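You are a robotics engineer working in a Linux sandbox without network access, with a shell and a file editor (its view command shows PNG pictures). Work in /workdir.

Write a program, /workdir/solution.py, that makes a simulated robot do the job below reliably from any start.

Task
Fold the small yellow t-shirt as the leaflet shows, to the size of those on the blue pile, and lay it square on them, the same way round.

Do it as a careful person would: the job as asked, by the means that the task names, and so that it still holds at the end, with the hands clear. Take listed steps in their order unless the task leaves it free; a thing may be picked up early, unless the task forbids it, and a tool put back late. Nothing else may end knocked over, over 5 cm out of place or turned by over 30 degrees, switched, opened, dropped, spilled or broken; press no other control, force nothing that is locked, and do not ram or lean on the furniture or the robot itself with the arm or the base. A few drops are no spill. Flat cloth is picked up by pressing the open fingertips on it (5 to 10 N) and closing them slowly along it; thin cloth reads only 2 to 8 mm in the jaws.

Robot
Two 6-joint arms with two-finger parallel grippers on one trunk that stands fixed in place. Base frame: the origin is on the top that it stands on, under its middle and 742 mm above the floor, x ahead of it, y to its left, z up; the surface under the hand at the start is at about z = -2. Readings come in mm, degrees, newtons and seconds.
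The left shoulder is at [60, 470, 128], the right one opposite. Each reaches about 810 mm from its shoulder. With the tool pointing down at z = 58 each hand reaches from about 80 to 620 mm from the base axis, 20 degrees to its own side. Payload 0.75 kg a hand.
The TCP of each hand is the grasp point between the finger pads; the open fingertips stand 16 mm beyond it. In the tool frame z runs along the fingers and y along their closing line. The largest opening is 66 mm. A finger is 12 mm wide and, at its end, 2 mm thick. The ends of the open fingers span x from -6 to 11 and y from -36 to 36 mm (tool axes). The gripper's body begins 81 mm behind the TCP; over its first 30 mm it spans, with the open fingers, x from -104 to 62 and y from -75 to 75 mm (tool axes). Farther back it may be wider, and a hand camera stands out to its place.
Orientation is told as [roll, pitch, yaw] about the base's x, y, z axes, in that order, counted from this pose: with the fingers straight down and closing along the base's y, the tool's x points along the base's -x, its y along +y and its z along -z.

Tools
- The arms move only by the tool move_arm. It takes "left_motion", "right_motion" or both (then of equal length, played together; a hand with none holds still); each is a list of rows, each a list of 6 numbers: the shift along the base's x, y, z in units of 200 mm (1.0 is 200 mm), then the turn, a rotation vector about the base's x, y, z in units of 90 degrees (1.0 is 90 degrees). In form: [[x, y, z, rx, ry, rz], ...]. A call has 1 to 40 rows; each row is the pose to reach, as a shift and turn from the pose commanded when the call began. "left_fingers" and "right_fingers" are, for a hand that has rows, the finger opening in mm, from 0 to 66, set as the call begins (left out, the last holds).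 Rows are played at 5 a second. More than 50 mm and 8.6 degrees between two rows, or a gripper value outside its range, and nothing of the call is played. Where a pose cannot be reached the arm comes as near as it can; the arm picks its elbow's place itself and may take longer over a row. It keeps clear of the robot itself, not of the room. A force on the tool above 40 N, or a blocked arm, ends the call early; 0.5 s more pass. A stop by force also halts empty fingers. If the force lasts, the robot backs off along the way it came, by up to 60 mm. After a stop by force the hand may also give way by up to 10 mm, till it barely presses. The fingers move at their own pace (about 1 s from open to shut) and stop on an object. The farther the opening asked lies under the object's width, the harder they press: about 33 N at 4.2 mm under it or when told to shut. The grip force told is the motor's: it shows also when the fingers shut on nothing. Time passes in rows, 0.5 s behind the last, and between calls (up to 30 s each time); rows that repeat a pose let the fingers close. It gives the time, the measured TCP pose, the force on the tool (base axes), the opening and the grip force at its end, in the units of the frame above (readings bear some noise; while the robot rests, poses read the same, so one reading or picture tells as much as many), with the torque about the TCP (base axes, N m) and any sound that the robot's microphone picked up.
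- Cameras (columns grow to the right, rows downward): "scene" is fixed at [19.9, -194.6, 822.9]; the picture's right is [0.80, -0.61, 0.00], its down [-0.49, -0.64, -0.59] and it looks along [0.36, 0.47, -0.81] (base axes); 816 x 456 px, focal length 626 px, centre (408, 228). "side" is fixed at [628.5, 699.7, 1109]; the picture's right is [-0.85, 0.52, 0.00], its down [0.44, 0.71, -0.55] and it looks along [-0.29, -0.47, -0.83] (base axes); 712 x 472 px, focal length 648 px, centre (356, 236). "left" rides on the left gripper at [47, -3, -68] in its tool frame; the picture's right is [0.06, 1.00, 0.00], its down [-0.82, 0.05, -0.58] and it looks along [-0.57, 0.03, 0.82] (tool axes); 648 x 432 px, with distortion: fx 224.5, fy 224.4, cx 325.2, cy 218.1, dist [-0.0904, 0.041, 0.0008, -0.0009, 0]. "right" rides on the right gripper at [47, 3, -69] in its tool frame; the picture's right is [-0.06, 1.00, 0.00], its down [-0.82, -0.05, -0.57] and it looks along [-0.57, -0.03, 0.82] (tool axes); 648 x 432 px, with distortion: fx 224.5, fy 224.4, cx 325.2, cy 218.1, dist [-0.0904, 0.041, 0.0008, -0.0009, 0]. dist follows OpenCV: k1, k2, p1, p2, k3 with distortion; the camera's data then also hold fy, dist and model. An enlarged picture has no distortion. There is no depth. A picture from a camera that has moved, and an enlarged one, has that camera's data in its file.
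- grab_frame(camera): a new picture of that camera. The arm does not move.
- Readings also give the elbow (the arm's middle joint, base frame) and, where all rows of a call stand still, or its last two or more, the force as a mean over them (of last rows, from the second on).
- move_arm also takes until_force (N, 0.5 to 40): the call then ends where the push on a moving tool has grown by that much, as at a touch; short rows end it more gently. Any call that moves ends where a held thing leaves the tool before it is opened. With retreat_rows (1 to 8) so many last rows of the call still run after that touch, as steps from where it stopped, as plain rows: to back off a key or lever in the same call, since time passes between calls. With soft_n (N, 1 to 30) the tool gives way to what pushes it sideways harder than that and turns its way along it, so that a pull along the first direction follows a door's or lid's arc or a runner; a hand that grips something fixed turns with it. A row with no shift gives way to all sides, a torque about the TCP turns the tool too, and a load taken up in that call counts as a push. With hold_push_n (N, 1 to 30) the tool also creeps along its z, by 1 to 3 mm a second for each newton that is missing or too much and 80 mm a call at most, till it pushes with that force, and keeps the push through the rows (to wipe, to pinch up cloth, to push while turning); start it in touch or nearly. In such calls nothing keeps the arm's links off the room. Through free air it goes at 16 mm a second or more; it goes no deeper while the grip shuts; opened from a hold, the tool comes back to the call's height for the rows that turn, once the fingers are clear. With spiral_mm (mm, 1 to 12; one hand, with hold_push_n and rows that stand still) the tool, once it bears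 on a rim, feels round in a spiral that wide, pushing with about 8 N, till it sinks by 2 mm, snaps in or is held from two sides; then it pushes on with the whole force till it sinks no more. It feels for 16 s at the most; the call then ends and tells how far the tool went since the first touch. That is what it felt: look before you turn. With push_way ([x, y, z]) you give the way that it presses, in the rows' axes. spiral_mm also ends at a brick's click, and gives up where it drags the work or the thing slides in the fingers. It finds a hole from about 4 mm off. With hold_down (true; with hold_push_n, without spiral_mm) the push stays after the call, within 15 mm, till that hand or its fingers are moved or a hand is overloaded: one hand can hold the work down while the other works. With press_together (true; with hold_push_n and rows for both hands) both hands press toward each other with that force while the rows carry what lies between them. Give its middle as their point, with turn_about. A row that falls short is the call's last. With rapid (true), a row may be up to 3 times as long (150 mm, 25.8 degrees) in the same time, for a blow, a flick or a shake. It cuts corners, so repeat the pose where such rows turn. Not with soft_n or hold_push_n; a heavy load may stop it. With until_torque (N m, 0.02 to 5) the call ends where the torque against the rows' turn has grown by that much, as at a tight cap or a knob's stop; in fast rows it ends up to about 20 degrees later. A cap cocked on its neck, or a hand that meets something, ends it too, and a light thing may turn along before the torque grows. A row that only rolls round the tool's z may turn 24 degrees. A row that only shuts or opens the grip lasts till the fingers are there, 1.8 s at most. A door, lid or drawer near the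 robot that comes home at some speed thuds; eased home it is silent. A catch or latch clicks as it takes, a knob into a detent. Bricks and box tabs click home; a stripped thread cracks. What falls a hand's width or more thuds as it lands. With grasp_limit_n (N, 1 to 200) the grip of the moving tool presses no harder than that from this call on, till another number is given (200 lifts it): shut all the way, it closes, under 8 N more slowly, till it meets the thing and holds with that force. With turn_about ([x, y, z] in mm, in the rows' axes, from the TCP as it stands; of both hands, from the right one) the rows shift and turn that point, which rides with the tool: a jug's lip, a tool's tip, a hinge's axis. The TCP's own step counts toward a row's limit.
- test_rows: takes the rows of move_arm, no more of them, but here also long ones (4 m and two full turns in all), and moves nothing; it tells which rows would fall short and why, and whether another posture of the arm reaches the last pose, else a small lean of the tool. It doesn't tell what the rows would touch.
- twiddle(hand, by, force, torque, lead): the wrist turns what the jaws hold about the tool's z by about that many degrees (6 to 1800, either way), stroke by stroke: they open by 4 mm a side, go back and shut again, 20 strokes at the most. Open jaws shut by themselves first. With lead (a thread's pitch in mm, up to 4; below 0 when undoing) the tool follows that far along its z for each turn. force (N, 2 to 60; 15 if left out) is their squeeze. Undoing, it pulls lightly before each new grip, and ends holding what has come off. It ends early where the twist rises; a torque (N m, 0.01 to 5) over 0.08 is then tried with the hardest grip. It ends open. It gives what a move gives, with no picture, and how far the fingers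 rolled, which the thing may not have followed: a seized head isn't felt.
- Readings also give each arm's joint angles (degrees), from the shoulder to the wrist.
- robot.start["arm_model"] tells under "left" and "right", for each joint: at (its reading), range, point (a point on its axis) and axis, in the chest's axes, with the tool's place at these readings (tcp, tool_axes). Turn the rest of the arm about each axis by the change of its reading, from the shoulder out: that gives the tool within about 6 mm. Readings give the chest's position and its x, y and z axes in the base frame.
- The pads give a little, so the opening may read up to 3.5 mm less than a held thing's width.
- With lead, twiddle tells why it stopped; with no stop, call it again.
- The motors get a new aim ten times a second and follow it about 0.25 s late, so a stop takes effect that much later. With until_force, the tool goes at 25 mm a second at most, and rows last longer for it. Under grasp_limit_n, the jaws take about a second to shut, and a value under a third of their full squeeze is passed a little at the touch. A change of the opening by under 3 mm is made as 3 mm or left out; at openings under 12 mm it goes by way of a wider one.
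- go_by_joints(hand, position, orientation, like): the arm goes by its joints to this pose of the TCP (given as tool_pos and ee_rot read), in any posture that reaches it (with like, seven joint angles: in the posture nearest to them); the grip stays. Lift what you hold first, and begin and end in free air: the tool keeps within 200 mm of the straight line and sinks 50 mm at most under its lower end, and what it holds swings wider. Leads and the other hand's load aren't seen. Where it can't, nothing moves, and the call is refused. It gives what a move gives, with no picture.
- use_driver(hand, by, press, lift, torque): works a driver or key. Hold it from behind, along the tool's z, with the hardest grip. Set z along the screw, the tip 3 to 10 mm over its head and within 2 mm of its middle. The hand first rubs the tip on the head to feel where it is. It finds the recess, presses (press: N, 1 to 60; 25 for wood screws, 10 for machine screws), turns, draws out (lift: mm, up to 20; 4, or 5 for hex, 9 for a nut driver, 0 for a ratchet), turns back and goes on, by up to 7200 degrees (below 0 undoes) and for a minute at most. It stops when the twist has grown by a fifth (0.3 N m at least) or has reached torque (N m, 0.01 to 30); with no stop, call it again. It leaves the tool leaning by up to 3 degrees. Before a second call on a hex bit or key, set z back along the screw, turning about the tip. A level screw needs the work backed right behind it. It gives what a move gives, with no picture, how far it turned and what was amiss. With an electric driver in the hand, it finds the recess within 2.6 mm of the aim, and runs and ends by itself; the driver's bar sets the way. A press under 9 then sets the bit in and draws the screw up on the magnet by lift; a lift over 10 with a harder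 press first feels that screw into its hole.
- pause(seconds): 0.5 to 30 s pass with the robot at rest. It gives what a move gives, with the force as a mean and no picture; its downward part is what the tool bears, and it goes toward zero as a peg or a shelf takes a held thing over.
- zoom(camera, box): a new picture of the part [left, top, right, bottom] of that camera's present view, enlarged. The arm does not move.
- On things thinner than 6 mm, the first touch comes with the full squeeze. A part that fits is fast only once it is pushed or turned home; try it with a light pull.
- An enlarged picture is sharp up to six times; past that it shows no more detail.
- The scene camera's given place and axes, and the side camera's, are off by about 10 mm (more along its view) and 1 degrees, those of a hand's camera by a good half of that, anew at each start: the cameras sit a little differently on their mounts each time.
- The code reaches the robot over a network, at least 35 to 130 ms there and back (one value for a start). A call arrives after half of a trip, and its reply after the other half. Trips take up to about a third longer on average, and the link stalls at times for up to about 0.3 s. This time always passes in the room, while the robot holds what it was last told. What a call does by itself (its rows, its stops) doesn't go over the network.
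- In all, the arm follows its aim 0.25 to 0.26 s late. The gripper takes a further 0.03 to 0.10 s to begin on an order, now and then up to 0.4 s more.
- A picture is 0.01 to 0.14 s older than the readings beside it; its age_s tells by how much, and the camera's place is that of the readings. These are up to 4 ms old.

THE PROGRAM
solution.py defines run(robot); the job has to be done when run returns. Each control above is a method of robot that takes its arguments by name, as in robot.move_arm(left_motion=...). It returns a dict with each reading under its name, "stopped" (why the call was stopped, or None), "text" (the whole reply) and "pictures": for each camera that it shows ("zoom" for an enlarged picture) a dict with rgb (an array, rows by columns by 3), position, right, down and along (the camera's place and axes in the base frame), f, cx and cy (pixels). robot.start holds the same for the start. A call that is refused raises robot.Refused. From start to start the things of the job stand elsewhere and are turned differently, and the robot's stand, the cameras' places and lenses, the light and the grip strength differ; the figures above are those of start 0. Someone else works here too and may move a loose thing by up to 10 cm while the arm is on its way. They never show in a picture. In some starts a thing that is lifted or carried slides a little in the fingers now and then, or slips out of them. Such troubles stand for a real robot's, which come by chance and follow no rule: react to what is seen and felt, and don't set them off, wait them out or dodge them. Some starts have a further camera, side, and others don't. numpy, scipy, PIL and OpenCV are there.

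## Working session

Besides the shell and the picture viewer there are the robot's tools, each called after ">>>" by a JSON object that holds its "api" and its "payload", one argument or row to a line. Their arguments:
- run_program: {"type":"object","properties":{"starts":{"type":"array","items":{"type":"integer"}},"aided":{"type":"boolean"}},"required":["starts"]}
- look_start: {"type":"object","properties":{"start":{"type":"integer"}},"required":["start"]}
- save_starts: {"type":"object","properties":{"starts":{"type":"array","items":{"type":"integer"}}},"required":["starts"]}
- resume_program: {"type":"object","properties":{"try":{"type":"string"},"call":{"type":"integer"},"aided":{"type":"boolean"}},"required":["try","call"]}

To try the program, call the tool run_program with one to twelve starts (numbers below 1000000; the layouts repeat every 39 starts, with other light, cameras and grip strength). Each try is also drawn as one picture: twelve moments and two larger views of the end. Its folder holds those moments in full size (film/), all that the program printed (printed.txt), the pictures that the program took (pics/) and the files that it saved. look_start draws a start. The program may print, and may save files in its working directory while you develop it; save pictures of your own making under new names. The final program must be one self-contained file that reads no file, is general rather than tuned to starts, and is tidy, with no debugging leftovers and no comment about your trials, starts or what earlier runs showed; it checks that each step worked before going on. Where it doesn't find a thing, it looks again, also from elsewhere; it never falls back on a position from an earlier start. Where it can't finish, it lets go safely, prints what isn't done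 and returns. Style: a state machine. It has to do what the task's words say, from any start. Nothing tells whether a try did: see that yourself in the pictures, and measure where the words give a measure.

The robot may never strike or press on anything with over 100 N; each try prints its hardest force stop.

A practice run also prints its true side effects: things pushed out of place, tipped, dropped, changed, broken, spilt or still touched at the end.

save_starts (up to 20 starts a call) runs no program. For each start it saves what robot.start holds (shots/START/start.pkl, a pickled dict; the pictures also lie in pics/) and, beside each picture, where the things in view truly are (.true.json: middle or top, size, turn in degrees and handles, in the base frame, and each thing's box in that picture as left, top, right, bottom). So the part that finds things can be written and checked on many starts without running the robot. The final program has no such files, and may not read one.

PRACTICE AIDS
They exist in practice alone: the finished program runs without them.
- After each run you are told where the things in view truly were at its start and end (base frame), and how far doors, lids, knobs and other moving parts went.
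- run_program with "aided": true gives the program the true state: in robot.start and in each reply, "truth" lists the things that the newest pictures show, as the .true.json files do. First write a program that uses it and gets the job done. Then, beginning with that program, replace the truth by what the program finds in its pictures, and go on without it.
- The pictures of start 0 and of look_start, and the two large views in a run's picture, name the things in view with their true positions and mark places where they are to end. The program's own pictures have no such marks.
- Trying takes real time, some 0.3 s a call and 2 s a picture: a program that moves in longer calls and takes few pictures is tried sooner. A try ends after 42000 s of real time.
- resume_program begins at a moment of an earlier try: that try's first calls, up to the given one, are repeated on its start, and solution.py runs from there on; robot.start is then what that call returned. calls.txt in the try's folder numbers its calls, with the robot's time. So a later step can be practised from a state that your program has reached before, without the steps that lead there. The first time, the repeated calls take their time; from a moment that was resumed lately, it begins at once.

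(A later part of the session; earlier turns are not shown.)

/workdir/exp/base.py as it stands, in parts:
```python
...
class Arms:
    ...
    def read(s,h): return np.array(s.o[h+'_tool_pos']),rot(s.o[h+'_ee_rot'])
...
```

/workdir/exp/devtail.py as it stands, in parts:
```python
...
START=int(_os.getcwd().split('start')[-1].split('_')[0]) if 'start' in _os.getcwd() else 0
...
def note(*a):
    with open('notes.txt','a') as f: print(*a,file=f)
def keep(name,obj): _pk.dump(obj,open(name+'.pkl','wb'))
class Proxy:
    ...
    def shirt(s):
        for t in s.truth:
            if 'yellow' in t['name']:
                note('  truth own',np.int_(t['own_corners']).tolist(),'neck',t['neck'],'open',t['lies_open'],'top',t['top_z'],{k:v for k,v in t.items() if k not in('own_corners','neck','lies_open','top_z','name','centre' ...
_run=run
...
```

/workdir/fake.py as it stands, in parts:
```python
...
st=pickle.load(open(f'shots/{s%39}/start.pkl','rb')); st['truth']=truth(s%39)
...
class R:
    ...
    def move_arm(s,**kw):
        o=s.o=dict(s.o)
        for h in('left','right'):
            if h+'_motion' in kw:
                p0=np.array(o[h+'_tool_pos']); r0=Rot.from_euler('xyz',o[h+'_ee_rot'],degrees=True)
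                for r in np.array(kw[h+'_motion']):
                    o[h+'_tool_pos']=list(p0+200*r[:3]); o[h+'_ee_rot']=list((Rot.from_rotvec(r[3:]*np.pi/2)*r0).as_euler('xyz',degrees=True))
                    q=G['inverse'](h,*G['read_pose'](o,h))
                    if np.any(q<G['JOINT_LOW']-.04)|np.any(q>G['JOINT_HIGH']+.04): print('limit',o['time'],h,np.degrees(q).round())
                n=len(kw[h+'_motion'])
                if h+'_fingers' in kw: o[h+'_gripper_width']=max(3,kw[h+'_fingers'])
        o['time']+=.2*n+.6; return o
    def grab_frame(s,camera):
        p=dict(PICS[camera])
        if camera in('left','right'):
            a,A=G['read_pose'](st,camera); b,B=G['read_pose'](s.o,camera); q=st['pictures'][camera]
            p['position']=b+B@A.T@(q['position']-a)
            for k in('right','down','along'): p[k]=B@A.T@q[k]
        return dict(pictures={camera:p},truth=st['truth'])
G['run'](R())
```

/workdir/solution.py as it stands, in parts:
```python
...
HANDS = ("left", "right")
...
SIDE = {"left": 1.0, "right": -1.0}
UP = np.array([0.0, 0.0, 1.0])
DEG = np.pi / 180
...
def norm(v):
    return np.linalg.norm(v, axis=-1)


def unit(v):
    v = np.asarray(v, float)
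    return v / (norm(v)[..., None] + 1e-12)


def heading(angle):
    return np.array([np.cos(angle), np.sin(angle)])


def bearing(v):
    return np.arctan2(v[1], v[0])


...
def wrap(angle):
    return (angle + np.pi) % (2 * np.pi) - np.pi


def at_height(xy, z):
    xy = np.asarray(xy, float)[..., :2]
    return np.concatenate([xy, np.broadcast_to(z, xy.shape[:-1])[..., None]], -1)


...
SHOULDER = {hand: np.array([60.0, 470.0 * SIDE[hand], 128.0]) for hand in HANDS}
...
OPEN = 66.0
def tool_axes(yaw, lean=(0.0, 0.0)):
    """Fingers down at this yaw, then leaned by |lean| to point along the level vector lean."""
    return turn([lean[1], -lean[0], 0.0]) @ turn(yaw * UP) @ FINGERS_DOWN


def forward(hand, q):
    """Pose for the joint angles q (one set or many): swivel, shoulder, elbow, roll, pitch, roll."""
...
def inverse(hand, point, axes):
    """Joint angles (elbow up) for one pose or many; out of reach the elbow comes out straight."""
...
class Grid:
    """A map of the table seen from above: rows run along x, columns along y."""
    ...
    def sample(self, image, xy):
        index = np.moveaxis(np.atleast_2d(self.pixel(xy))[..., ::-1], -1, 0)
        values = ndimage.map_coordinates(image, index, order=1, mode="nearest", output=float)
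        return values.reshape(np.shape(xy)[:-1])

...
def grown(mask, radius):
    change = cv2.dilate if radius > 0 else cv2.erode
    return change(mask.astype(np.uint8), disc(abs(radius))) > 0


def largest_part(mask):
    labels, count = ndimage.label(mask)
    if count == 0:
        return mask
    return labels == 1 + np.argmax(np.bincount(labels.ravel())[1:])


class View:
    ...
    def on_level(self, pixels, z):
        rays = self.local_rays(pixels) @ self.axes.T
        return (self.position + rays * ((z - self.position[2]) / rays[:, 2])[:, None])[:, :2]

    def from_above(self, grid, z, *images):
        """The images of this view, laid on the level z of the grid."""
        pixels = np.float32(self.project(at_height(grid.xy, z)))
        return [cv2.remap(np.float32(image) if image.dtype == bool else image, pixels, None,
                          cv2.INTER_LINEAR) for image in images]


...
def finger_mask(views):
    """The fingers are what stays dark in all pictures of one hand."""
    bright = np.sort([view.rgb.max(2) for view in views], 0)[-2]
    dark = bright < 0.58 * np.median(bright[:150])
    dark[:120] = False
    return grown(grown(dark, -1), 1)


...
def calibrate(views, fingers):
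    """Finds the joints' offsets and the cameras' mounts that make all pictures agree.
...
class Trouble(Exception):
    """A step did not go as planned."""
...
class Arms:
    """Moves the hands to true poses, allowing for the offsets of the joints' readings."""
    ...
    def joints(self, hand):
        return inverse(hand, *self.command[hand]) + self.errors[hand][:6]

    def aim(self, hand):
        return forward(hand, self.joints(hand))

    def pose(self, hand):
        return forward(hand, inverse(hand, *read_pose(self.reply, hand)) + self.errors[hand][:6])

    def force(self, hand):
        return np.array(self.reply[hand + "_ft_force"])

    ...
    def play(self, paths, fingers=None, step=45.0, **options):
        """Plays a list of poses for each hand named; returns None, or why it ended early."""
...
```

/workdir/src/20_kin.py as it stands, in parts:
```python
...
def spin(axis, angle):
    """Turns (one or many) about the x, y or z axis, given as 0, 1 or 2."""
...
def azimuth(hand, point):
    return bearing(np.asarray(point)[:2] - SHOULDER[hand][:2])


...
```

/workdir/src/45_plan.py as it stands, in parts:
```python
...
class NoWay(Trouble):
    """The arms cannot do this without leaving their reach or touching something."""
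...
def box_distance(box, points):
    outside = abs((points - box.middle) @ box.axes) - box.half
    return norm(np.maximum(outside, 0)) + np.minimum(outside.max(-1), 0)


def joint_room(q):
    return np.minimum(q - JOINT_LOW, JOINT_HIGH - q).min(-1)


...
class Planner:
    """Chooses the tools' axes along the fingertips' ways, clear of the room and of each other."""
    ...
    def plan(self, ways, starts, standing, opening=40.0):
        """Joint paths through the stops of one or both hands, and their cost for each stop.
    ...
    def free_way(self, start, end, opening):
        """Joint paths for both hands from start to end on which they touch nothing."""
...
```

```bash
cd /workdir && cat > exp/common.py <<'EOF'

def line(a,b,n): return list(np.linspace(a,b,n+1)[1:])
def yellow(a):
    r,g,b=a[...,0],a[...,1],a[...,2]
    return (b<.66*np.minimum(r,g*1.15))&(r>.12)
CAL=[([230,250,380],0,0,0),([290,230,330],70,10,0),([180,250,330],-60,5,0),([220,170,280],-110,10,0),([200,200,300],0,18,-90),([170,190,280],110,10,0),([170,270,200],30,25,0),([230,190,300],0,-12,0)]
GR=Grid((-120,-400),(560,480),1.5)
class X:
    def __init__(s,robot):
        s.r=robot; s.A=A=Arms(robot); s.P=Planner(); V=[]
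        for t in robot.truth:
            c=np.array(t['centre'])
            if 'leaflet' in t['name']:
                R=spin(2,t['yaw']*DEG+np.pi/2); ax=R@spin(1,28*DEG); s.P.things['leaflet']=Box(c+R@[-26,0,0]+ax@[60,0,0],ax,(60,215,155)); s.leaf=t
            if 'blue' in t['name'] and c[2]>15: s.P.things['pile']=Box(c-10*UP,spin(2,t['yaw']*DEG+np.pi/2),(118,100,20)); s.pile=t
        for p,roll,lean,da in CAL:
            T={}
            for h in HANDS:
                q=np.array(p)*[1,SIDE[h],1]; a=azimuth(h,q); T[h]=[inverse(h,q,tool_axes(a+roll*DEG*SIDE[h],lean*DEG,a-da*DEG*SIDE[h]))]
            s.go(T,OPEN,step=80); V+=[A.view(h) for h in HANDS]
        s.F={h:finger_mask([v for v in V if v.hand==h]) for h in HANDS}
        for v in V: v.clear=~grown(s.F[v.hand],3)
        A.errors,pts=calibrate(V,s.F); note([A.errors[h]/np.r_[[DEG]*9,1,1,1] for h in HANDS])
        s.white={h:np.median(np.concatenate([v.rgb[:170].reshape(-1,3)[v.rgb[:170].min(2).ravel()>np.percentile(v.rgb[:170].min(2),60)] for v in V if v.hand==h]),0) for h in HANDS}
        s.z={}; s.held=set()
        keep('cal',(A.errors,s.white,s.F,pts))
    def go(s,paths,f=None,**kw):
        e=s.A.play(paths,f,**kw)
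        if e and 'until_force' not in kw: raise Trouble(e)
        return e
    def now(s): return {h:s.A.joints(h) for h in HANDS}
    def travel(s,end,f=None,then=None):
        a=s.now(); paths=s.P.free_way(a,{**a,**end},{h:OPEN for h in HANDS})
        s.go({h:[*paths[h][1:],*(then[h] if then else [])] for h in end},f,step=90)
    def park(s,h): return inverse(h,np.array([300,SIDE[h]*400,260.]),tool_axes(-SIDE[h]*.3))
    def shifted(s,h,q,d):
        p,R=forward(h,q); return inverse(h,p+d,R)
    def touch(s,P):
        Q,_=s.P.plan({h:[Stop(at_height(p,0),azimuth(h,p),1,True)] for h,p in P.items()},{},{},66)
        at=lambda z:{h:[s.shifted(h,Q[h][0],z*UP)] for h in P}
        s.travel({h:q[0] for h,q in at(90).items()},then=at(25)); s.go(at(-17),step=12)
        for h in P: s.z[h]=s.A.pose(h)[0][2]
        note('table',s.z); s.zt=s.P.table=np.mean(list(s.z.values()))
        s.go(at(100),step=70)
    def view(s,h):
        v=s.A.view(h); v.clear=~grown(s.F[h],4); return v
    def fuse(s,V,z=4):
        S=0;W=1e-9
        for v in V:
            im,c=v.from_above(GR,s.zt+z,(np.float32(v.rgb)+4)/np.float32(s.white[v.hand]+4),v.clear)
            d=at_height(GR.xy,0)-v.position; w=np.minimum(cv2.distanceTransform(np.uint8(c>.99),2,3)/12,1)*(d[...,2]/norm(d))**12
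            S=S+im*w[...,None]; W=W+w
        return S/W[...,None]
    def survey(s,c):
        s.travel({h:inverse(h,np.array([c[0],c[1]+SIDE[h]*135,370.]),tool_axes(-SIDE[h]*np.pi/2,(4+max(0,-SIDE[h]*c[1])/10)*DEG,azimuth(h,c))) for h in HANDS},OPEN)
        im=s.fuse([s.view(h) for h in HANDS]); t=s.r.shirt(); return s.show(im,t)
    def show(s,im,t=None):
        m=yellow(cv2.GaussianBlur(im,(0,0),.8)); L=s.P.things.get('leaflet')
        if L: m&=(at_height(GR.xy,0)-L.middle)@L.axes[:,0]<-55
        m=largest_part(grown(grown(m,-1),1))
        cv2.imwrite(f'o{s.r.n:03d}.png',np.uint8(np.clip(im[::-1,::-1,::-1]*210,0,255))); keep(f'o{s.r.n:03d}',t)
        return ndimage.binary_fill_holes(m),t
    def snap(s,*c):
        for k in c or ('scene','side'): s.r.grab_frame(camera=k)
        return s.r.shirt()
    def follow(s,ways,step=60,**kw):
        a=s.now(); Q,c=s.P.plan(ways,{h:a[h] for h in ways},{h:a[h] for h in HANDS if h not in ways})
        return s.go(Q,step=step,**kw)
    def pinch(s,ways,w=45,depth=6,hover=65):
        """first stop of each way is the grasp; returns the joint paths of the rest"""
        a=s.now(); idle={h:(a[h] if h in s.held else s.park(h)) for h in HANDS if h not in ways}
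        t0=_tm.process_time(); Q,c=s.P.plan(ways,{},idle,w); note('plan cost',round(c,2),'cpu',round(_tm.process_time()-t0,2),{h:Q[h][0]/DEG for h in Q})
        G={h:Q[h][0] for h in ways}; mv={h:q for h,q in idle.items() if h not in s.held}
        s.travel({**{h:s.shifted(h,G[h],hover*UP) for h in G},**mv},{h:w for h in G},then={**{h:[s.shifted(h,G[h],35*UP)] for h in G},**{h:[q] for h,q in mv.items()}})
        E={h:(s.A.aim(h)[0]-s.A.pose(h)[0])*[1,1,0] for h in G}
        s.go({h:[s.shifted(h,G[h],E[h]+z*UP) for z in(14,4,-depth*norm(ways[h][0].point[:2]-SHOULDER[h][:2])/330)] for h in G})
        note('miss',{h:s.A.pose(h)[0]-ways[h][0].point for h in G})
        s.go({h:[s.A.joints(h)] for h in G},0); s.held|=set(G)
        return {h:Q[h][1:] for h in G}
    def release(s,hands=HANDS,w=40,up=70,out=None):
        s.go({h:[s.A.joints(h)] for h in hands},w); s.held-=set(hands)
        if up: s.go({h:[s.shifted(h,s.A.joints(h),-s.A.aim(h)[1][:,2]*up*k+(out[h] if out else 0)) for k in(.3,1)] for h in hands})
    def stretch(s,top=520,back=4):
        A=s.A
        for k in range(5):
            p={h:A.aim(h)[0] for h in HANDS}; d=unit(p['left']-p['right']); left=(top-norm(p['left']-p['right']))/2
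            if left<3: break
            e=s.go({h:[s.shifted(h,A.joints(h),SIDE[h]*d*x) for x in np.linspace(0,left,2+int(left/6))[1:]] for h in HANDS},until_force=5)
            f=(A.force('right')-A.force('left'))@d/2; gap=norm(A.pose('left')[0]-A.pose('right')[0]); note('gap',gap,'pull',f,e)
            if e and 'left the tool' in e: raise Trouble(e)
            if f>4.5 or (k and gap-last<12): break
            last=gap
        return gap-back
def pair(mid,across,gap,z,yaws,strict=.3,lean=0.):
    return {h:Stop(at_height(mid+SIDE[h]*heading(across)*gap/2,z),yaws[h]+across,strict,False,lean) for h in HANDS}
def ways(L): return {h:[p[h] for p in L] for h in L[0]}
EOF
cat > exp/e3.py <<'EOF'

def run(robot):
    x=X(robot); A=x.A; k=START//39
    pc=np.array(x.pile['centre'][:2]); yc=min(pc[1]+310,110); L=x.P.things['leaflet']
    far=min(490,min(np.arange(300,600,5)[np.argmax(box_distance(L,at_height(np.c_[np.arange(300,600,5),[y]*60],0))<25) or -1] for y in(yc-170,yc,yc+170)))
    note('yc',yc,'far',far); C=np.array([far-200,yc])
    x.touch({'left':np.array([340.,360]),'right':np.array([330.,-420])})
    m,t=x.survey(C)
    def corner(m,tip,inset):
        P=GR.xy[m]; tip=P[np.argmin(norm(P-tip[:2]))]; inw=unit(P[norm(P-tip)<45].mean(0)-tip); return tip+inw*inset,inw
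    own=np.array(t['own_corners']); g,inw=corner(m,own[3],20)
    h='left'; o='right'; a=np.array([250.,yc-60]); d=np.array([0,1.]); yaw=bearing(inw)
    pts=[at_height(g,70)]+line(at_height(g,70),at_height(a,500),6)
    Q=x.pinch({h:[Stop(at_height(g,x.z[h]),yaw,.5,True)]+[Stop(p,yaw,.05) for p in pts]}); x.go(Q,step=70); x.snap('scene')
    x.follow({h:[Stop(p,yaw,.05) for p in line(at_height(a,500),at_height(a+d*230,300),6)]},step=50)
    x.travel({o:inverse(o,at_height(a-[20,20],230),tool_axes(azimuth(o,a),.1,azimuth(o,a)))},OPEN)
    m,_=x.show(x.fuse([x.view(o)])); robot.shirt(); P=GR.xy[m]; g,inw=corner(m,P[np.argmin(P@d)],20)
    x.go(x.pinch({o:[Stop(at_height(g,x.z[o]),bearing(inw),.5,True),Stop(at_height(g,70),bearing(inw),.5)]}))
    Y0={h:0. for h in HANDS}; ac=np.pi/2
    def lay(gap,sg,depth,yaws,drag=30):
        x1=C[0]+sg*(min(depth,380)/2-10); x0=x1-sg*(depth-25+drag); lo,hi=75,far
        P=[(np.clip(x0,lo,hi),depth+40)]+[(np.clip(p[0],lo,hi),p[1]) for p in np.linspace((x0,depth-10),(x1-sg*10,18),10)]+[(x1,x.zt+10)]
        x.follow(ways([pair(np.array([px,yc]),ac,gap,z,yaws,.1 if z>150 else 1) for px,z in P]),step=(45,70)[k%2])
        note('LAID',{h:A.pose(h)[0] for h in HANDS}); x.release()
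    gap=min(380,norm(A.aim(h)[0]-A.aim(o)[0])); T=pair(np.array([200.,yc]),ac,gap,400,Y0)
    x.follow({h:[Stop(p,np.pi/2,.05) for p in line(A.aim(h)[0],T[h].point,6)] for h in HANDS},step=70)
    gap=x.stretch(); t=x.snap(); lay(gap,1,300,Y0)
    for rnd in range(3):
        m,t=x.survey(C); own=np.array(t['own_corners'])
        if t['lies_open']>.85: break
        D=cv2.distanceTransform(np.uint8(m),2,5)*1.5; ins=GR.sample(D,own); note('inside',ins)
        prs=[(0,1),(0,2),(1,3),(2,3)]; i,j=min(prs,key=lambda p:max(ins[list(p)].max(),14)+prs.index(p)*.1); note('pair',i,j)
        G=[corner(m,own[n],(16,22,22)[k%3]) for n in(i,j)]; G.sort(key=lambda g:-g[0][1]); W=(30,40,40)[k%3]
        for G in(G,G[::-1]):
            G=dict(zip(HANDS,G)); v=G['left'][0]-G['right'][0]; a0=bearing(v); mid=(G['left'][0]+G['right'][0])/2; gap=norm(v)
            yaws={h:(np.pi/2,np.pi/2,0)[k%3] for h in HANDS}; depth=400 if (i,j)==(0,1) else 340 if i<2 else 280; sg=(1,-1)[k//2%2] if (i,j)==(0,1) else 1
            Lw=[{h:Stop(at_height(G[h][0],x.z[h]),yaws[h]+a0,1,True) for h in HANDS},pair(mid,a0,gap-W,70,yaws)]
            gap=max(gap-W,170)
            Lw+=[pair(mid+(C-[sg*100,0]-mid)*f,a0+wrap(ac-a0)*f,gap,70+(depth-20)*f,yaws,.1) for f in np.linspace(0,1,7)[1:]]
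            try: Q=x.pinch(ways(Lw),W); break
            except NoWay as e: note(e)
        else: return
        x.go(Q,step=70); gap=x.stretch(); x.snap(); lay(gap,sg,depth,yaws)
    else: x.survey(C)
    x.snap()
EOF
cat > mk.sh <<'EOF'
#!/bin/sh
cat src/[0-9]*.py exp/common.py exp/$1.py exp/devtail.py > solution.py
EOF
chmod +x mk.sh; ./mk.sh e3; python3 - <<'EOF'
s=open('/workdir/fake.py').read()
s=s.replace("        o=s.o=dict(s.o)\n","        o=s.o=dict(s.o)\n        if 'until_force' in kw: kw={k:(v[:1] if 'motion' in k else v) for k,v in kw.items()}\n        o['stopped']='force' if 'until_force' in kw else None\n")
s=s.replace("        return dict(pictures={camera:p}","""            v=G['View'](camera,p,s.o); yy,xx=np.mgrid[:432:2,:648:2]; P=v.on_level(np.c_[xx.ravel(),yy.ravel()],0).reshape(216,324,2)
            c=[t for t in st['truth'] if 'yellow' in t['name']][0]; im=np.zeros((216,324,3),np.uint8)+200; im[(abs(P-[260,70])<[130,170]).all(-1)]=(200,170,60)
            c['own_corners']=[[130,-100,0],[130,240,0],[390,-100,0],[390,240,0]]
            im=im.repeat(2,0).repeat(2,1); im[200:,200:240]=0; im[200:,400:440]=0; p['rgb']=im
        return dict(pictures={camera:p}""")
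open('/workdir/fake.py','w').write(s)
EOF
time python3 fake.py 58; cat /tmp/f_start58/notes.txt | tail -n +24 | cut -c1-200 | head -60
```

```text
limit 17.8 right [ 57.  37.  11.   2. 122. -12.]
limit 17.8 right [ 62.  41.   0.   1. 129. -27.]
 return _wrapfunc(a, 'argmin', axis=axis, out=out, **kwds)
    return bound(*args, **kwds)
ValueError: attempt to get argmin of an empty sequence

#24 pic right
[array([0., 0., 0., 0., 0., 0., 0., 0., 0., 0., 0., 0.]), array([0., 0., 0., 0., 0., 0., 0., 0., 0., 0., 0., 0.])]
yc 54.0 far 460
#25 15.4s/1 rows 13 l:[340 360  25] F[-0.2 -0.6 -0.3] w66.0/0 r:[ 330 -420   25] F[ 0.2 -0.4  0.1] w66.0/0 
#26 16.8s/1 rows 4 l:[340 360 -17] F[-0.2 -0.6 -0.3] w66.0/0 r:[ 330 -420  -17] F[ 0.2 -0.4  0.1] w66.0/0 
table {'left': np.float64(-16.999999999999858), 'right': np.float64(-16.99999999999997)}
#27 17.8s/1 rows 2 l:[340 360 100] F[-0.2 -0.6 -0.3] w66.0/0 r:[ 330 -420  100] F[ 0.2 -0.4  0.1] w66.0/0 
#28 21.2s/1 rows 14 l:[260 189 370] F[-0.2 -0.6 -0.3] w66.0/0 r:[260 -82 369] F[ 0.2 -0.4  0.1] w66.0/0 
#29 pic left
#30 pic right
  truth own [[130, -100, 0], [130, 240, 0], [390, -100, 0], [390, 240, 0]] neck [221.0, 71.0, 0.0] open 0.22 top 63.0 {}
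Traceback (most recent call last):
  File "/workdir/solution.py", line 761, in run
    try: _run(p)
         ~~~~^^^
  File "/workdir/solution.py", line 693, in run
    own=np.array(t['own_corners']); g,inw=corner(m,own[3],20)
                                          ~~~~~~^^^^^^^^^^^^^
  File "/workdir/solution.py", line 692, in corner
    P=GR.xy[m]; tip=P[np.argmin(norm(P-tip[:2]))]; inw=unit(P[norm(P-tip)<45].mean(0)-tip); return tip+inw*inset,inw
                      ~~~~~~~~~^^^^^^^^^^^^^^^^^
ValueError: attempt to get argmin of an empty sequence
numpy/_core/fromnumeric.py:3860: RuntimeWarning: Mean of empty slice.
  return _methods._mean(a, axis=axis, dtype=dtype,
numpy/_core/_methods.py:136: RuntimeWarning: invalid value encountered in divide
  ret = um.true_divide(
/workdir/solution.py:647: RuntimeWarning: invalid value encountered in cast
  cv2.imwrite(f'o{s.r.n:03d}.png',np.uint8(np.clip(im[::-1,::-1,::-1]*210,0,255))); keep(f'o{s.r.n:03d}',t)

real	0m1.104s
user	0m1.838s
sys	0m0.100s
```

```bash
cd /workdir && python3 - <<'EOF'
s=open('exp/common.py').read()
s=s.replace(".ravel()>np.percentile",".ravel()>=np.percentile")
a=s.index("        s.travel({h:inverse(h,np.array([c[0],c[1]+SIDE"); b=s.index("        im=s.fuse([s.view(h)")
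s=s[:a]+"        s.travel({h:looking(h,np.array([c[0],c[1]+SIDE[h]*115,0]),440,-SIDE[h]*np.pi/2) for h in HANDS},OPEN)\n"+s[b:]
s+='''def looking(h,target,dist,yaw):
    for lean in np.arange(0,60,3)*DEG:
        R=tool_axes(yaw,lean,azimuth(h,target)); q=inverse(h,target-R@([47,0,-84]+dist*np.array([-.14,0,.99])),R)
        if joint_room(q)>.08: return q
    raise NoWay('look')
'''
open('exp/common.py','w').write(s)
s=open('exp/e3.py').read()
s=s.replace("inverse(o,at_height(a-[20,20],230),tool_axes(azimuth(o,a),.1,azimuth(o,a)))","looking(o,at_height(a,0),330,azimuth(o,a))")
open('exp/e3.py','w').write(s)
EOF
./mk.sh e3; time python3 fake.py 58; cat /tmp/f_start58/notes.txt | tail -n +30 | cut -c1-200 | sed 's/F\[[^]]*\]//g' | head -70
```

```text
#27 17.8s/1 rows 2 l:[340 360 100]  w66.0/0 r:[ 330 -420  100]  w66.0/0 
#28 21.4s/1 rows 15 l:[250 199 350]  w66.0/0 r:[ 244 -109  348]  w66.0/0 
#29 pic left
#30 pic right
  truth own [[130, -100, 0], [130, 240, 0], [390, -100, 0], [390, 240, 0]] neck [221.0, 71.0, 0.0] open 0.22 top 63.0 {}
plan cost 0.19 cpu 0.02 {'left': array([-38. ,  33. ,  95.3,   0. ,  51.8,  93.3])}
#31 23.4s/1 rows 7 l:[377 222  18]  w45.0/0 r:[ 300 -400  260]  w66.0/0 
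#32 24.6s/1 rows 3 l:[377 222 -24]  w45.0/0 
miss {'left': array([ 0. , -0. , -7.3])}
#33 25.4s/1 rows 1 l:[377 222 -24]  w3/0 
#34 28.8s/1 rows 14 l:[250  -6 500]  w3/0 
#35 pic scene
  truth own [[130, -100, 0], [130, 240, 0], [390, -100, 0], [390, 240, 0]] neck [221.0, 71.0, 0.0] open 0.22 top 63.0 {}
#36 31.8s/1 rows 12 l:[250 224 300]  w3/0 
#37 33.6s/1 rows 6 r:[245 -17 242]  w66.0/0 
#38 pic right
  truth own [[130, -100, 0], [130, 240, 0], [390, -100, 0], [390, 240, 0]] neck [221.0, 71.0, 0.0] open 0.22 top 63.0 {}
plan cost 0.01 cpu 0.02 {'right': array([69.7, 34.7, 92.3,  0. , 53. , -8.8])}
#39 35.0s/1 rows 4 r:[203 -82  18]  w45.0/0 
#40 36.2s/1 rows 3 r:[203 -82 -25]  w45.0/0 
miss {'right': array([-0. , -0. , -7.5])}
#41 37.0s/1 rows 1 r:[203 -82 -25]  w3/0 
#42 38.2s/1 rows 3 r:[203 -82  70]  w3/0 
#43 40.0s/1 rows 6 l:[200 244 400]  w3/0 r:[ 200 -136  400]  w3/0 
#44 40.8s/1 rows 12 l:[200 250 400]  w3/0 r:[ 200 -142  400]  w3/0 force
gap 391.6666666666665 pull 0.09999999999999973 force
#45 41.6s/1 rows 11 l:[200 256 400]  w3/0 r:[ 200 -148  400]  w3/0 force
gap 403.33333333333314 pull 0.09999999999999967 force
#46 pic scene
#47 pic side
  truth own [[130, -100, 0], [130, 240, 0], [390, -100, 0], [390, 240, 0]] neck [221.0, 71.0, 0.0] open 0.22 top 63.0 {}
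#48 44.8s/1 rows 13 l:[400 254  -7]  w3/0 r:[ 400 -146   -7]  w3/0 
LAID {'left': array([400. , 253.7,  -7. ]), 'right': array([ 400. , -145.7,   -7. ])}
#49 45.6s/1 rows 1 l:[400 254  -7]  w40.0/0 r:[ 400 -146   -7]  w40.0/0 
#50 46.8s/1 rows 3 l:[400 254  63]  w40.0/0 r:[ 403 -134   62]  w40.0/0 
#51 48.6s/1 rows 6 l:[250 199 350]  w66.0/0 r:[ 244 -109  348]  w66.0/0 
#52 pic left
#53 pic right
  truth own [[130, -100, 0], [130, 240, 0], [390, -100, 0], [390, 240, 0]] neck [221.0, 71.0, 0.0] open 0.22 top 63.0 {}
inside [0.  0.5 0.  0. ]
pair 0 1
plan cost 0.09 cpu 0.07 {'left': array([-71. ,  12.5, 126.8,   0. ,  40.6, 109. ]), 'right': array([77.7, 32.5, 96.1,  0. , 51.4, 77.7])}
#54 50.6s/2 rows 7 l:[145 223  18]  w40.0/0 r:[145 -81  18]  w40.0/0 
#55 51.8s/2 rows 3 l:[145 223 -22]  w40.0/0 r:[145 -81 -24]  w40.0/0 
miss {'left': array([ 0. , -0. , -4.8]), 'right': array([ 0. ,  0. , -7.2])}
#56 52.6s/2 rows 1 l:[145 223 -22]  w3/0 r:[145 -81 -24]  w3/0 
#57 54.8s/2 rows 8 l:[160 186 450]  w3/0 r:[160 -78 450]  w3/0 
#58 55.6s/2 rows 22 l:[160 191 450]  w3/0 r:[160 -83 450]  w3/0 force
gap 274.8410096584491 pull 0.09999999999999952 force
#59 56.4s/2 rows 21 l:[160 197 450]  w3/0 r:[160 -89 450]  w3/0 force
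gap 286.5152472937609 pull 0.09999999999999948 force
#60 pic scene
#61 pic side
  truth own [[130, -100, 0], [130, 240, 0], [390, -100, 0], [390, 240, 0]] neck [221.0, 71.0, 0.0] open 0.22 top 63.0 {}
#62 59.6s/2 rows 13 l:[440 195  -7]  w3/0 r:[440 -87  -7]  w3/0 
LAID {'left': array([440. , 195.3,  -7. ]), 'right': array([440. , -87.3,  -7. ])}
#63 60.4s/2 rows 1 l:[440 195  -7]  w40.0/0 r:[440 -87  -7]  w40.0/0 
#64 61.6s/2 rows 3 l:[440 195  63]  w40.0/0 r:[428 -87  62]  w40.0/0 
#65 63.4s/2 rows 6 l:[250 199 350]  w66.0/0 r:[ 244 -109  348]  w66.0/0 
#66 pic left
#67 pic right
  truth own [[130, -100, 0], [130, 240, 0], [390, -100, 0], [390, 240, 0]] neck [221.0, 71.0, 0.0] open 0.22 top 63.0 {}
inside [0.  0.5 0.  0. ]
pair 0 1
plan cost 0.09 cpu 0.08 {'left': array([-71. ,  12.5, 126.8,   0. ,  40.6, 109. ]), 'right': array([77.7, 32.5, 96.1,  0. , 51.4, 77.7])}
#68 65.4s/2 rows 7 l:[145 223  18]  w40.0/0 r:[145 -81  18]  w40.0/0 
#69 66.6s/2 rows 3 l:[145 223 -22]  w40.0/0 r:[145 -81 -24]  w40.0/0 
miss {'left': array([-0. ,  0. , -4.8]), 'right': array([ 0. , -0. , -7.2])}
#70 67.4s/2 rows 1 l:[145 223 -22]  w3/0 r:[145 -81 -24]  w3/0 
#71 69.6s/2 rows 8 l:[160 186 450]  w3/0 r:[160 -78 450]  w3/0 
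real	0m3.221s
user	0m4.529s
sys	0m0.168s
```

>>> {"api": "run_program", "payload": {
  "starts": [487,513,559,596,660,681,703,753,806,847,879,932],
  "aided": true
}}

```text
start 487: the program ran to its end; ended at 22 s after 26 calls; force stops 1, the hardest at 48 N; side effects: none; picture: runs/006_start487/film.png
truly, at the start (base frame, mm): small yellow t-shirt middle [188.0, 23.0, 20.0], its own corners (two of the hem, then the upper outer ends) [[147.0, -14.0, 1.0], [190.0, 30.0, 0.0], [238.0, -26.0, -1.0], [112.0, 120.0, 0.0]], the middle of its top edge [221.0, 71.0, 0.0], 22% lying open; folded blue t-shirt middle [240.0, -256.0, 29.0], turned -93.0 degrees; folded blue t-shirt middle [242.0, -263.0, 8.0], turned -95.0 degrees; leaflet middle [582.0, -81.0, 131.0], turned -90.0 degrees
truly, at the end (base frame, mm): small yellow t-shirt middle [188.0, 23.0, 20.0], its own corners (two of the hem, then the upper outer ends) [[147.0, -14.0, 1.0], [190.0, 30.0, 0.0], [238.0, -26.0, -1.0], [112.0, 120.0, 0.0]], the middle of its top edge [221.0, 71.0, 0.0], 22% lying open; folded blue t-shirt middle [242.0, -263.0, 8.0], turned -95.0 degrees; folded blue t-shirt middle [240.0, -256.0, 29.0], turned -93.0 degrees; leaflet middle [582.0, -81.0, 131.0], turned -90.0 degrees
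5, in go
    if e and 'until_force' not in kw: raise Trouble(e)
                                      ^^^^^^^^^^^^^^^^
<run_path>.Trouble: stopped in row 4 (right hand): the force on the tool passed its limit at 48 N (the readings are from after the stop); the commanded pose is now the measured one

start 513: the program ran to its end; ended at 23 s after 26 calls; force stops 1, the hardest at 48 N; side effects: none; picture: runs/006_start513/film.png
truly, at the start (base frame, mm): small yellow t-shirt middle [264.0, 90.0, 21.0], its own corners (two of the hem, then the upper outer ends) [[218.0, 59.0, 3.0], [267.0, 97.0, 1.0], [307.0, 35.0, 1.0], [201.0, 196.0, 1.0]], the middle of its top edge [303.0, 133.0, 1.0], 22% lying open; folded blue t-shirt middle [263.0, -234.0, 31.0], turned -97.0 degrees; folded blue t-shirt middle [261.0, -248.0, 10.0], turned -100.0 degrees; leaflet middle [611.0, 92.0, 132.0], turned -101.0 degrees
truly, at the end (base frame, mm): small yellow t-shirt middle [264.0, 90.0, 21.0], its own corners (two of the hem, then the upper outer ends) [[218.0, 59.0, 3.0], [267.0, 97.0, 1.0], [307.0, 35.0, 1.0], [201.0, 196.0, 1.0]], the middle of its top edge [303.0, 133.0, 1.0], 22% lying open; folded blue t-shirt middle [261.0, -248.0, 10.0], turned -100.0 degrees; folded blue t-shirt middle [263.0, -234.0, 31.0], turned -97.0 degrees; leaflet middle [611.0, 92.0, 132.0], turned -101.0 degrees
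15, in go
    if e and 'until_force' not in kw: raise Trouble(e)
                                      ^^^^^^^^^^^^^^^^
<run_path>.Trouble: stopped in row 4 (left hand): the force on the tool passed its limit at 48 N (the readings are from after the stop); the commanded pose is now the measured one

start 559: the program ran to its end; ended at 13 s after 19 calls; force stops 0; side effects: none; picture: runs/006_start559/film.png
truly, at the start (base frame, mm): small yellow t-shirt middle [206.0, 150.0, 12.0], its own corners (two of the hem, then the upper outer ends) [[157.0, 123.0, -7.0], [209.0, 156.0, -8.0], [243.0, 90.0, -9.0], [153.0, 261.0, -8.0]], the middle of its top edge [249.0, 188.0, -8.0], 22% lying open; folded blue t-shirt middle [250.0, -193.0, 21.0], turned -92.0 degrees; folded blue t-shirt middle [248.0, -203.0, 0.0], turned -95.0 degrees; leaflet middle [642.0, 74.0, 123.0], turned -85.0 degrees
truly, at the end (base frame, mm): small yellow t-shirt middle [206.0, 150.0, 12.0], its own corners (two of the hem, then the upper outer ends) [[157.0, 123.0, -7.0], [209.0, 156.0, -8.0], [243.0, 90.0, -9.0], [153.0, 261.0, -8.0]], the middle of its top edge [249.0, 188.0, -8.0], 22% lying open; folded blue t-shirt middle [250.0, -193.0, 21.0], turned -92.0 degrees; folded blue t-shirt middle [248.0, -203.0, 0.0], turned -95.0 degrees
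^^^
  File "solution.py", line 615, in go
    if e and 'until_force' not in kw: raise Trouble(e)
                                      ^^^^^^^^^^^^^^^^
<run_path>.Trouble: stopped in row 4 (right hand): the arm was blocked (upper arm on something outside); the commanded pose is now the measured one

start 596: the program ran to its end; ended at 44 s after 38 calls; force stops 0; side effects: kid tee is still touched; picture: runs/006_start596/film.png
truly, at the start (base frame, mm): small yellow t-shirt middle [325.0, 40.0, 16.0], its own corners (two of the hem, then the upper outer ends) [[272.0, 23.0, -3.0], [330.0, 45.0, -4.0], [350.0, -26.0, -5.0], [296.0, 160.0, -4.0]], the middle of its top edge [375.0, 69.0, -4.0], 22% lying open; folded blue t-shirt middle [206.0, -255.0, 25.0], turned -80.0 degrees; folded blue t-shirt middle [208.0, -257.0, 4.0], turned -82.0 degrees; leaflet middle [609.0, -68.0, 127.0], turned -74.0 degrees
truly, at the end (base frame, mm): small yellow t-shirt middle [262.0, 222.0, 158.0], its own corners (two of the hem, then the upper outer ends) [[244.0, 166.0, 136.0], [293.0, 163.0, 49.0], [267.0, 178.0, 1.0], [258.0, 233.0, 309.0]], the middle of its top edge [219.0, 249.0, 52.0], 11% lying open; folded blue t-shirt middle [206.0, -255.0, 25.0], turned -80.0 degrees; folded blue t-shirt middle [208.0, -257.0, 4.0], turned -82.0 degrees; leaflet middle [609.0, -68.0, 127.0], turned -74.0 degrees
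^^^^^^
  File "solution.py", line 619, in travel
    a=s.now(); paths=s.P.free_way(a,{**a,**end},{h:OPEN for h in HANDS})
                     ~~~~~~~~~~~~^^^^^^^^^^^^^^^^^^^^^^^^^^^^^^^^^^^^^^^
  File "solution.py", line 511, in free_way
    raise NoWay("no free way")
<run_path>.NoWay: no free way

start 660: the program ran to its end; ended at 135 s after 97 calls; force stops 0; side effects: none; picture: runs/006_start660/film.png
truly, at the start (base frame, mm): small yellow t-shirt middle [295.0, 64.0, 17.0], its own corners (two of the hem, then the upper outer ends) [[240.0, 65.0, -2.0], [302.0, 67.0, -3.0], [298.0, -6.0, -4.0], [306.0, 186.0, -3.0]], the middle of its top edge [352.0, 75.0, -3.0], 22% lying open; folded blue t-shirt middle [197.0, -262.0, 26.0], turned -93.0 degrees; leaflet middle [585.0, 33.0, 128.0], turned -111.0 degrees; folded blue t-shirt middle [195.0, -272.0, 5.0], turned -96.0 degrees
truly, at the end (base frame, mm): small yellow t-shirt middle [211.0, 59.0, 9.0], its own corners (two of the hem, then the upper outer ends) [[356.0, 157.0, 30.0], [271.0, -10.0, 8.0], [78.0, -50.0, 19.0], [106.0, 131.0, -4.0]], the middle of its top edge [93.0, 57.0, -3.0], 51% lying open; folded blue t-shirt middle [197.0, -262.0, 26.0], turned -93.0 degrees; folded blue t-shirt middle [195.0, -272.0, 5.0], turned -96.0 degrees

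start 681: the program ran to its end; ended at 43 s after 38 calls; force stops 0; side effects: kid tee is still touched; picture: runs/006_start681/film.png
truly, at the start (base frame, mm): small yellow t-shirt middle [248.0, 63.0, 15.0], its own corners (two of the hem, then the upper outer ends) [[207.0, 25.0, -4.0], [250.0, 70.0, -5.0], [299.0, 15.0, -6.0], [169.0, 158.0, -5.0]], the middle of its top edge [280.0, 111.0, -5.0], 21% lying open; folded blue t-shirt middle [120.0, -227.0, 24.0], turned -69.0 degrees; folded blue t-shirt middle [122.0, -232.0, 3.0], turned -72.0 degrees; leaflet middle [599.0, -2.0, 126.0], turned -78.0 degrees
truly, at the end (base frame, mm): small yellow t-shirt middle [260.0, 239.0, 164.0], its own corners (two of the hem, then the upper outer ends) [[231.0, 192.0, 164.0], [272.0, 169.0, 81.0], [320.0, 243.0, -6.0], [202.0, 287.0, 144.0]], the middle of its top edge [222.0, 248.0, 53.0], 12% lying open; folded blue t-shirt middle [120.0, -227.0, 24.0], turned -69.0 degrees; folded blue t-shirt middle [122.0, -232.0, 3.0], turned -72.0 degrees; leaflet middle [599.0, -2.0, 126.0], turned -78.0 degrees
choices = {hand: [self.choices(hand, stop, opening) for stop in way] for hand, way in ways.items()}
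                      ~~~~~~~~~~~~^^^^^^^^^^^^^^^^^^^^^
  File "solution.py", line 444, in choices
    raise NoWay("out of the %s hand's reach" % hand)
<run_path>.NoWay: out of the right hand's reach

start 703: the program ran to its end; ended at 149 s after 97 calls; force stops 0; side effects: none; picture: runs/006_start703/film.png
truly, at the start (base frame, mm): small yellow t-shirt middle [271.0, 56.0, 17.0], its own corners (two of the hem, then the upper outer ends) [[223.0, 28.0, -2.0], [275.0, 63.0, -4.0], [311.0, -2.0, -4.0], [215.0, 166.0, -4.0]], the middle of its top edge [313.0, 96.0, -3.0], 22% lying open; leaflet middle [564.0, -31.0, 127.0], turned -97.0 degrees; folded blue t-shirt middle [107.0, -246.0, 26.0], turned -86.0 degrees; folded blue t-shirt middle [106.0, -257.0, 5.0], turned -89.0 degrees
truly, at the end (base frame, mm): small yellow t-shirt middle [269.0, 100.0, 6.0], its own corners (two of the hem, then the upper outer ends) [[158.0, 133.0, 27.0], [397.0, -42.0, -3.0], [90.0, -7.0, 3.0], [406.0, 145.0, 14.0]], the middle of its top edge [166.0, 186.0, -3.0], 43% lying open; folded blue t-shirt middle [107.0, -246.0, 26.0], turned -86.0 degrees; folded blue t-shirt middle [106.0, -257.0, 5.0], turned -89.0 degrees

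start 753: the program ran to its end; ended at 22 s after 26 calls; force stops 1, the hardest at 42 N; side effects: none; picture: runs/006_start753/film.png
truly, at the start (base frame, mm): small yellow t-shirt middle [225.0, 131.0, 21.0], its own corners (two of the hem, then the upper outer ends) [[176.0, 105.0, 2.0], [229.0, 137.0, 1.0], [262.0, 72.0, 0.0], [174.0, 243.0, 1.0]], the middle of its top edge [269.0, 169.0, 1.0], 21% lying open; folded blue t-shirt middle [165.0, -208.0, 30.0], turned -92.0 degrees; folded blue t-shirt middle [164.0, -217.0, 9.0], turned -95.0 degrees; leaflet middle [586.0, 135.0, 132.0], turned -85.0 degrees
truly, at the end (base frame, mm): small yellow t-shirt middle [225.0, 131.0, 21.0], its own corners (two of the hem, then the upper outer ends) [[176.0, 105.0, 2.0], [229.0, 137.0, 1.0], [262.0, 72.0, 0.0], [174.0, 243.0, 1.0]], the middle of its top edge [269.0, 169.0, 1.0], 21% lying open; folded blue t-shirt middle [164.0, -217.0, 9.0], turned -95.0 degrees; folded blue t-shirt middle [165.0, -208.0, 30.0], turned -92.0 degrees; leaflet middle [586.0, 135.0, 132.0], turned -85.0 degrees
15, in go
    if e and 'until_force' not in kw: raise Trouble(e)
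                                      ^^^^^^^^^^^^^^^^
<run_path>.Trouble: stopped in row 4 (left hand): the force on the tool passed its limit at 42 N (the readings are from after the stop); the commanded pose is now the measured one

start 806: the program ran to its end; ended at 149 s after 97 calls; force stops 0; side effects: none; picture: runs/006_start806/film.png
truly, at the start (base frame, mm): small yellow t-shirt middle [314.0, 30.0, 14.0], its own corners (two of the hem, then the upper outer ends) [[263.0, 6.0, -5.0], [318.0, 36.0, -6.0], [348.0, -31.0, -7.0], [267.0, 144.0, -6.0]], the middle of its top edge [359.0, 66.0, -6.0], 22% lying open; folded blue t-shirt middle [162.0, -206.0, 23.0], turned -88.0 degrees; folded blue t-shirt middle [163.0, -213.0, 2.0], turned -90.0 degrees; leaflet middle [590.0, 99.0, 125.0], turned -92.0 degrees
truly, at the end (base frame, mm): small yellow t-shirt middle [284.0, 93.0, -2.0], its own corners (two of the hem, then the upper outer ends) [[449.0, 261.0, 8.0], [456.0, -50.0, 1.0], [153.0, -106.0, 5.0], [172.0, 280.0, -3.0]], the middle of its top edge [86.0, 86.0, -6.0], 80% lying open; folded blue t-shirt middle [162.0, -206.0, 23.0], turned -88.0 degrees; folded blue t-shirt middle [163.0, -213.0, 2.0], turned -90.0 degrees; leaflet middle [590.0, 99.0, 125.0], turned -92.0 degrees

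start 847: the program ran to its end; ended at 131 s after 97 calls; force stops 0; side effects: none; picture: runs/006_start847/film.png
truly, at the start (base frame, mm): small yellow t-shirt middle [281.0, 108.0, 17.0], its own corners (two of the hem, then the upper outer ends) [[226.0, 102.0, -2.0], [287.0, 112.0, -3.0], [293.0, 39.0, -4.0], [275.0, 231.0, -3.0]], the middle of its top edge [336.0, 127.0, -3.0], 22% lying open; leaflet middle [572.0, 36.0, 128.0], turned -102.0 degrees; folded blue t-shirt middle [92.0, -214.0, 26.0], turned -94.0 degrees; folded blue t-shirt middle [90.0, -224.0, 5.0], turned -96.0 degrees
truly, at the end (base frame, mm): small yellow t-shirt middle [284.0, 38.0, 8.0], its own corners (two of the hem, then the upper outer ends) [[394.0, 212.0, 0.0], [115.0, 181.0, -2.0], [199.0, 9.0, 7.0], [320.0, 14.0, 16.0]], the middle of its top edge [263.0, -59.0, -3.0], 53% lying open; folded blue t-shirt middle [92.0, -214.0, 26.0], turned -94.0 degrees; folded blue t-shirt middle [90.0, -224.0, 5.0], turned -96.0 degrees

start 879: the program ran to its end; ended at 45 s after 38 calls; force stops 0; side effects: kid tee is still touched; picture: runs/006_start879/film.png
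truly, at the start (base frame, mm): small yellow t-shirt middle [275.0, 84.0, 13.0], its own corners (two of the hem, then the upper outer ends) [[224.0, 62.0, -6.0], [279.0, 90.0, -8.0], [307.0, 21.0, -8.0], [233.0, 200.0, -8.0]], the middle of its top edge [322.0, 118.0, -7.0], 22% lying open; folded blue t-shirt middle [263.0, -245.0, 22.0], turned -99.0 degrees; folded blue t-shirt middle [260.0, -257.0, 1.0], turned -102.0 degrees; leaflet middle [556.0, 101.0, 123.0], turned -86.0 degrees
truly, at the end (base frame, mm): small yellow t-shirt middle [258.0, 215.0, 162.0], its own corners (two of the hem, then the upper outer ends) [[221.0, 193.0, 169.0], [235.0, 136.0, 86.0], [314.0, 204.0, -8.0], [201.0, 279.0, 135.0]], the middle of its top edge [225.0, 254.0, 45.0], 12% lying open; folded blue t-shirt middle [263.0, -245.0, 22.0], turned -99.0 degrees; folded blue t-shirt middle [260.0, -257.0, 1.0], turned -102.0 degrees; leaflet middle [556.0, 101.0, 123.0], turned -86.0 degrees
^^^^^^
  File "solution.py", line 619, in travel
    a=s.now(); paths=s.P.free_way(a,{**a,**end},{h:OPEN for h in HANDS})
                     ~~~~~~~~~~~~^^^^^^^^^^^^^^^^^^^^^^^^^^^^^^^^^^^^^^^
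  File "solution.py", line 511, in free_way
    raise NoWay("no free way")
<run_path>.NoWay: no free way

start 932: the program ran to its end; ended at 41 s after 38 calls; force stops 0; side effects: kid tee is still touched; picture: runs/006_start932/film.png
truly, at the start (base frame, mm): small yellow t-shirt middle [245.0, 14.0, 16.0], its own corners (two of the hem, then the upper outer ends) [[191.0, 3.0, -3.0], [251.0, 19.0, -4.0], [263.0, -54.0, -5.0], [230.0, 136.0, -4.0]], the middle of its top edge [298.0, 37.0, -4.0], 22% lying open; leaflet middle [569.0, -35.0, 127.0], turned -80.0 degrees; folded blue t-shirt middle [221.0, -237.0, 25.0], turned -114.0 degrees; folded blue t-shirt middle [216.0, -242.0, 4.0], turned -116.0 degrees
truly, at the end (base frame, mm): small yellow t-shirt middle [256.0, 236.0, 164.0], its own corners (two of the hem, then the upper outer ends) [[222.0, 200.0, 165.0], [254.0, 171.0, 73.0], [311.0, 215.0, -5.0], [192.0, 298.0, 151.0]], the middle of its top edge [219.0, 262.0, 54.0], 12% lying open; folded blue t-shirt middle [221.0, -237.0, 25.0], turned -114.0 degrees; folded blue t-shirt middle [216.0, -242.0, 4.0], turned -116.0 degrees; leaflet middle [569.0, -35.0, 127.0], turned -80.0 degrees
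^^^^^^
  File "solution.py", line 619, in travel
    a=s.now(); paths=s.P.free_way(a,{**a,**end},{h:OPEN for h in HANDS})
                     ~~~~~~~~~~~~^^^^^^^^^^^^^^^^^^^^^^^^^^^^^^^^^^^^^^^
  File "solution.py", line 511, in free_way
    raise NoWay("no free way")
<run_path>.NoWay: no free way
```

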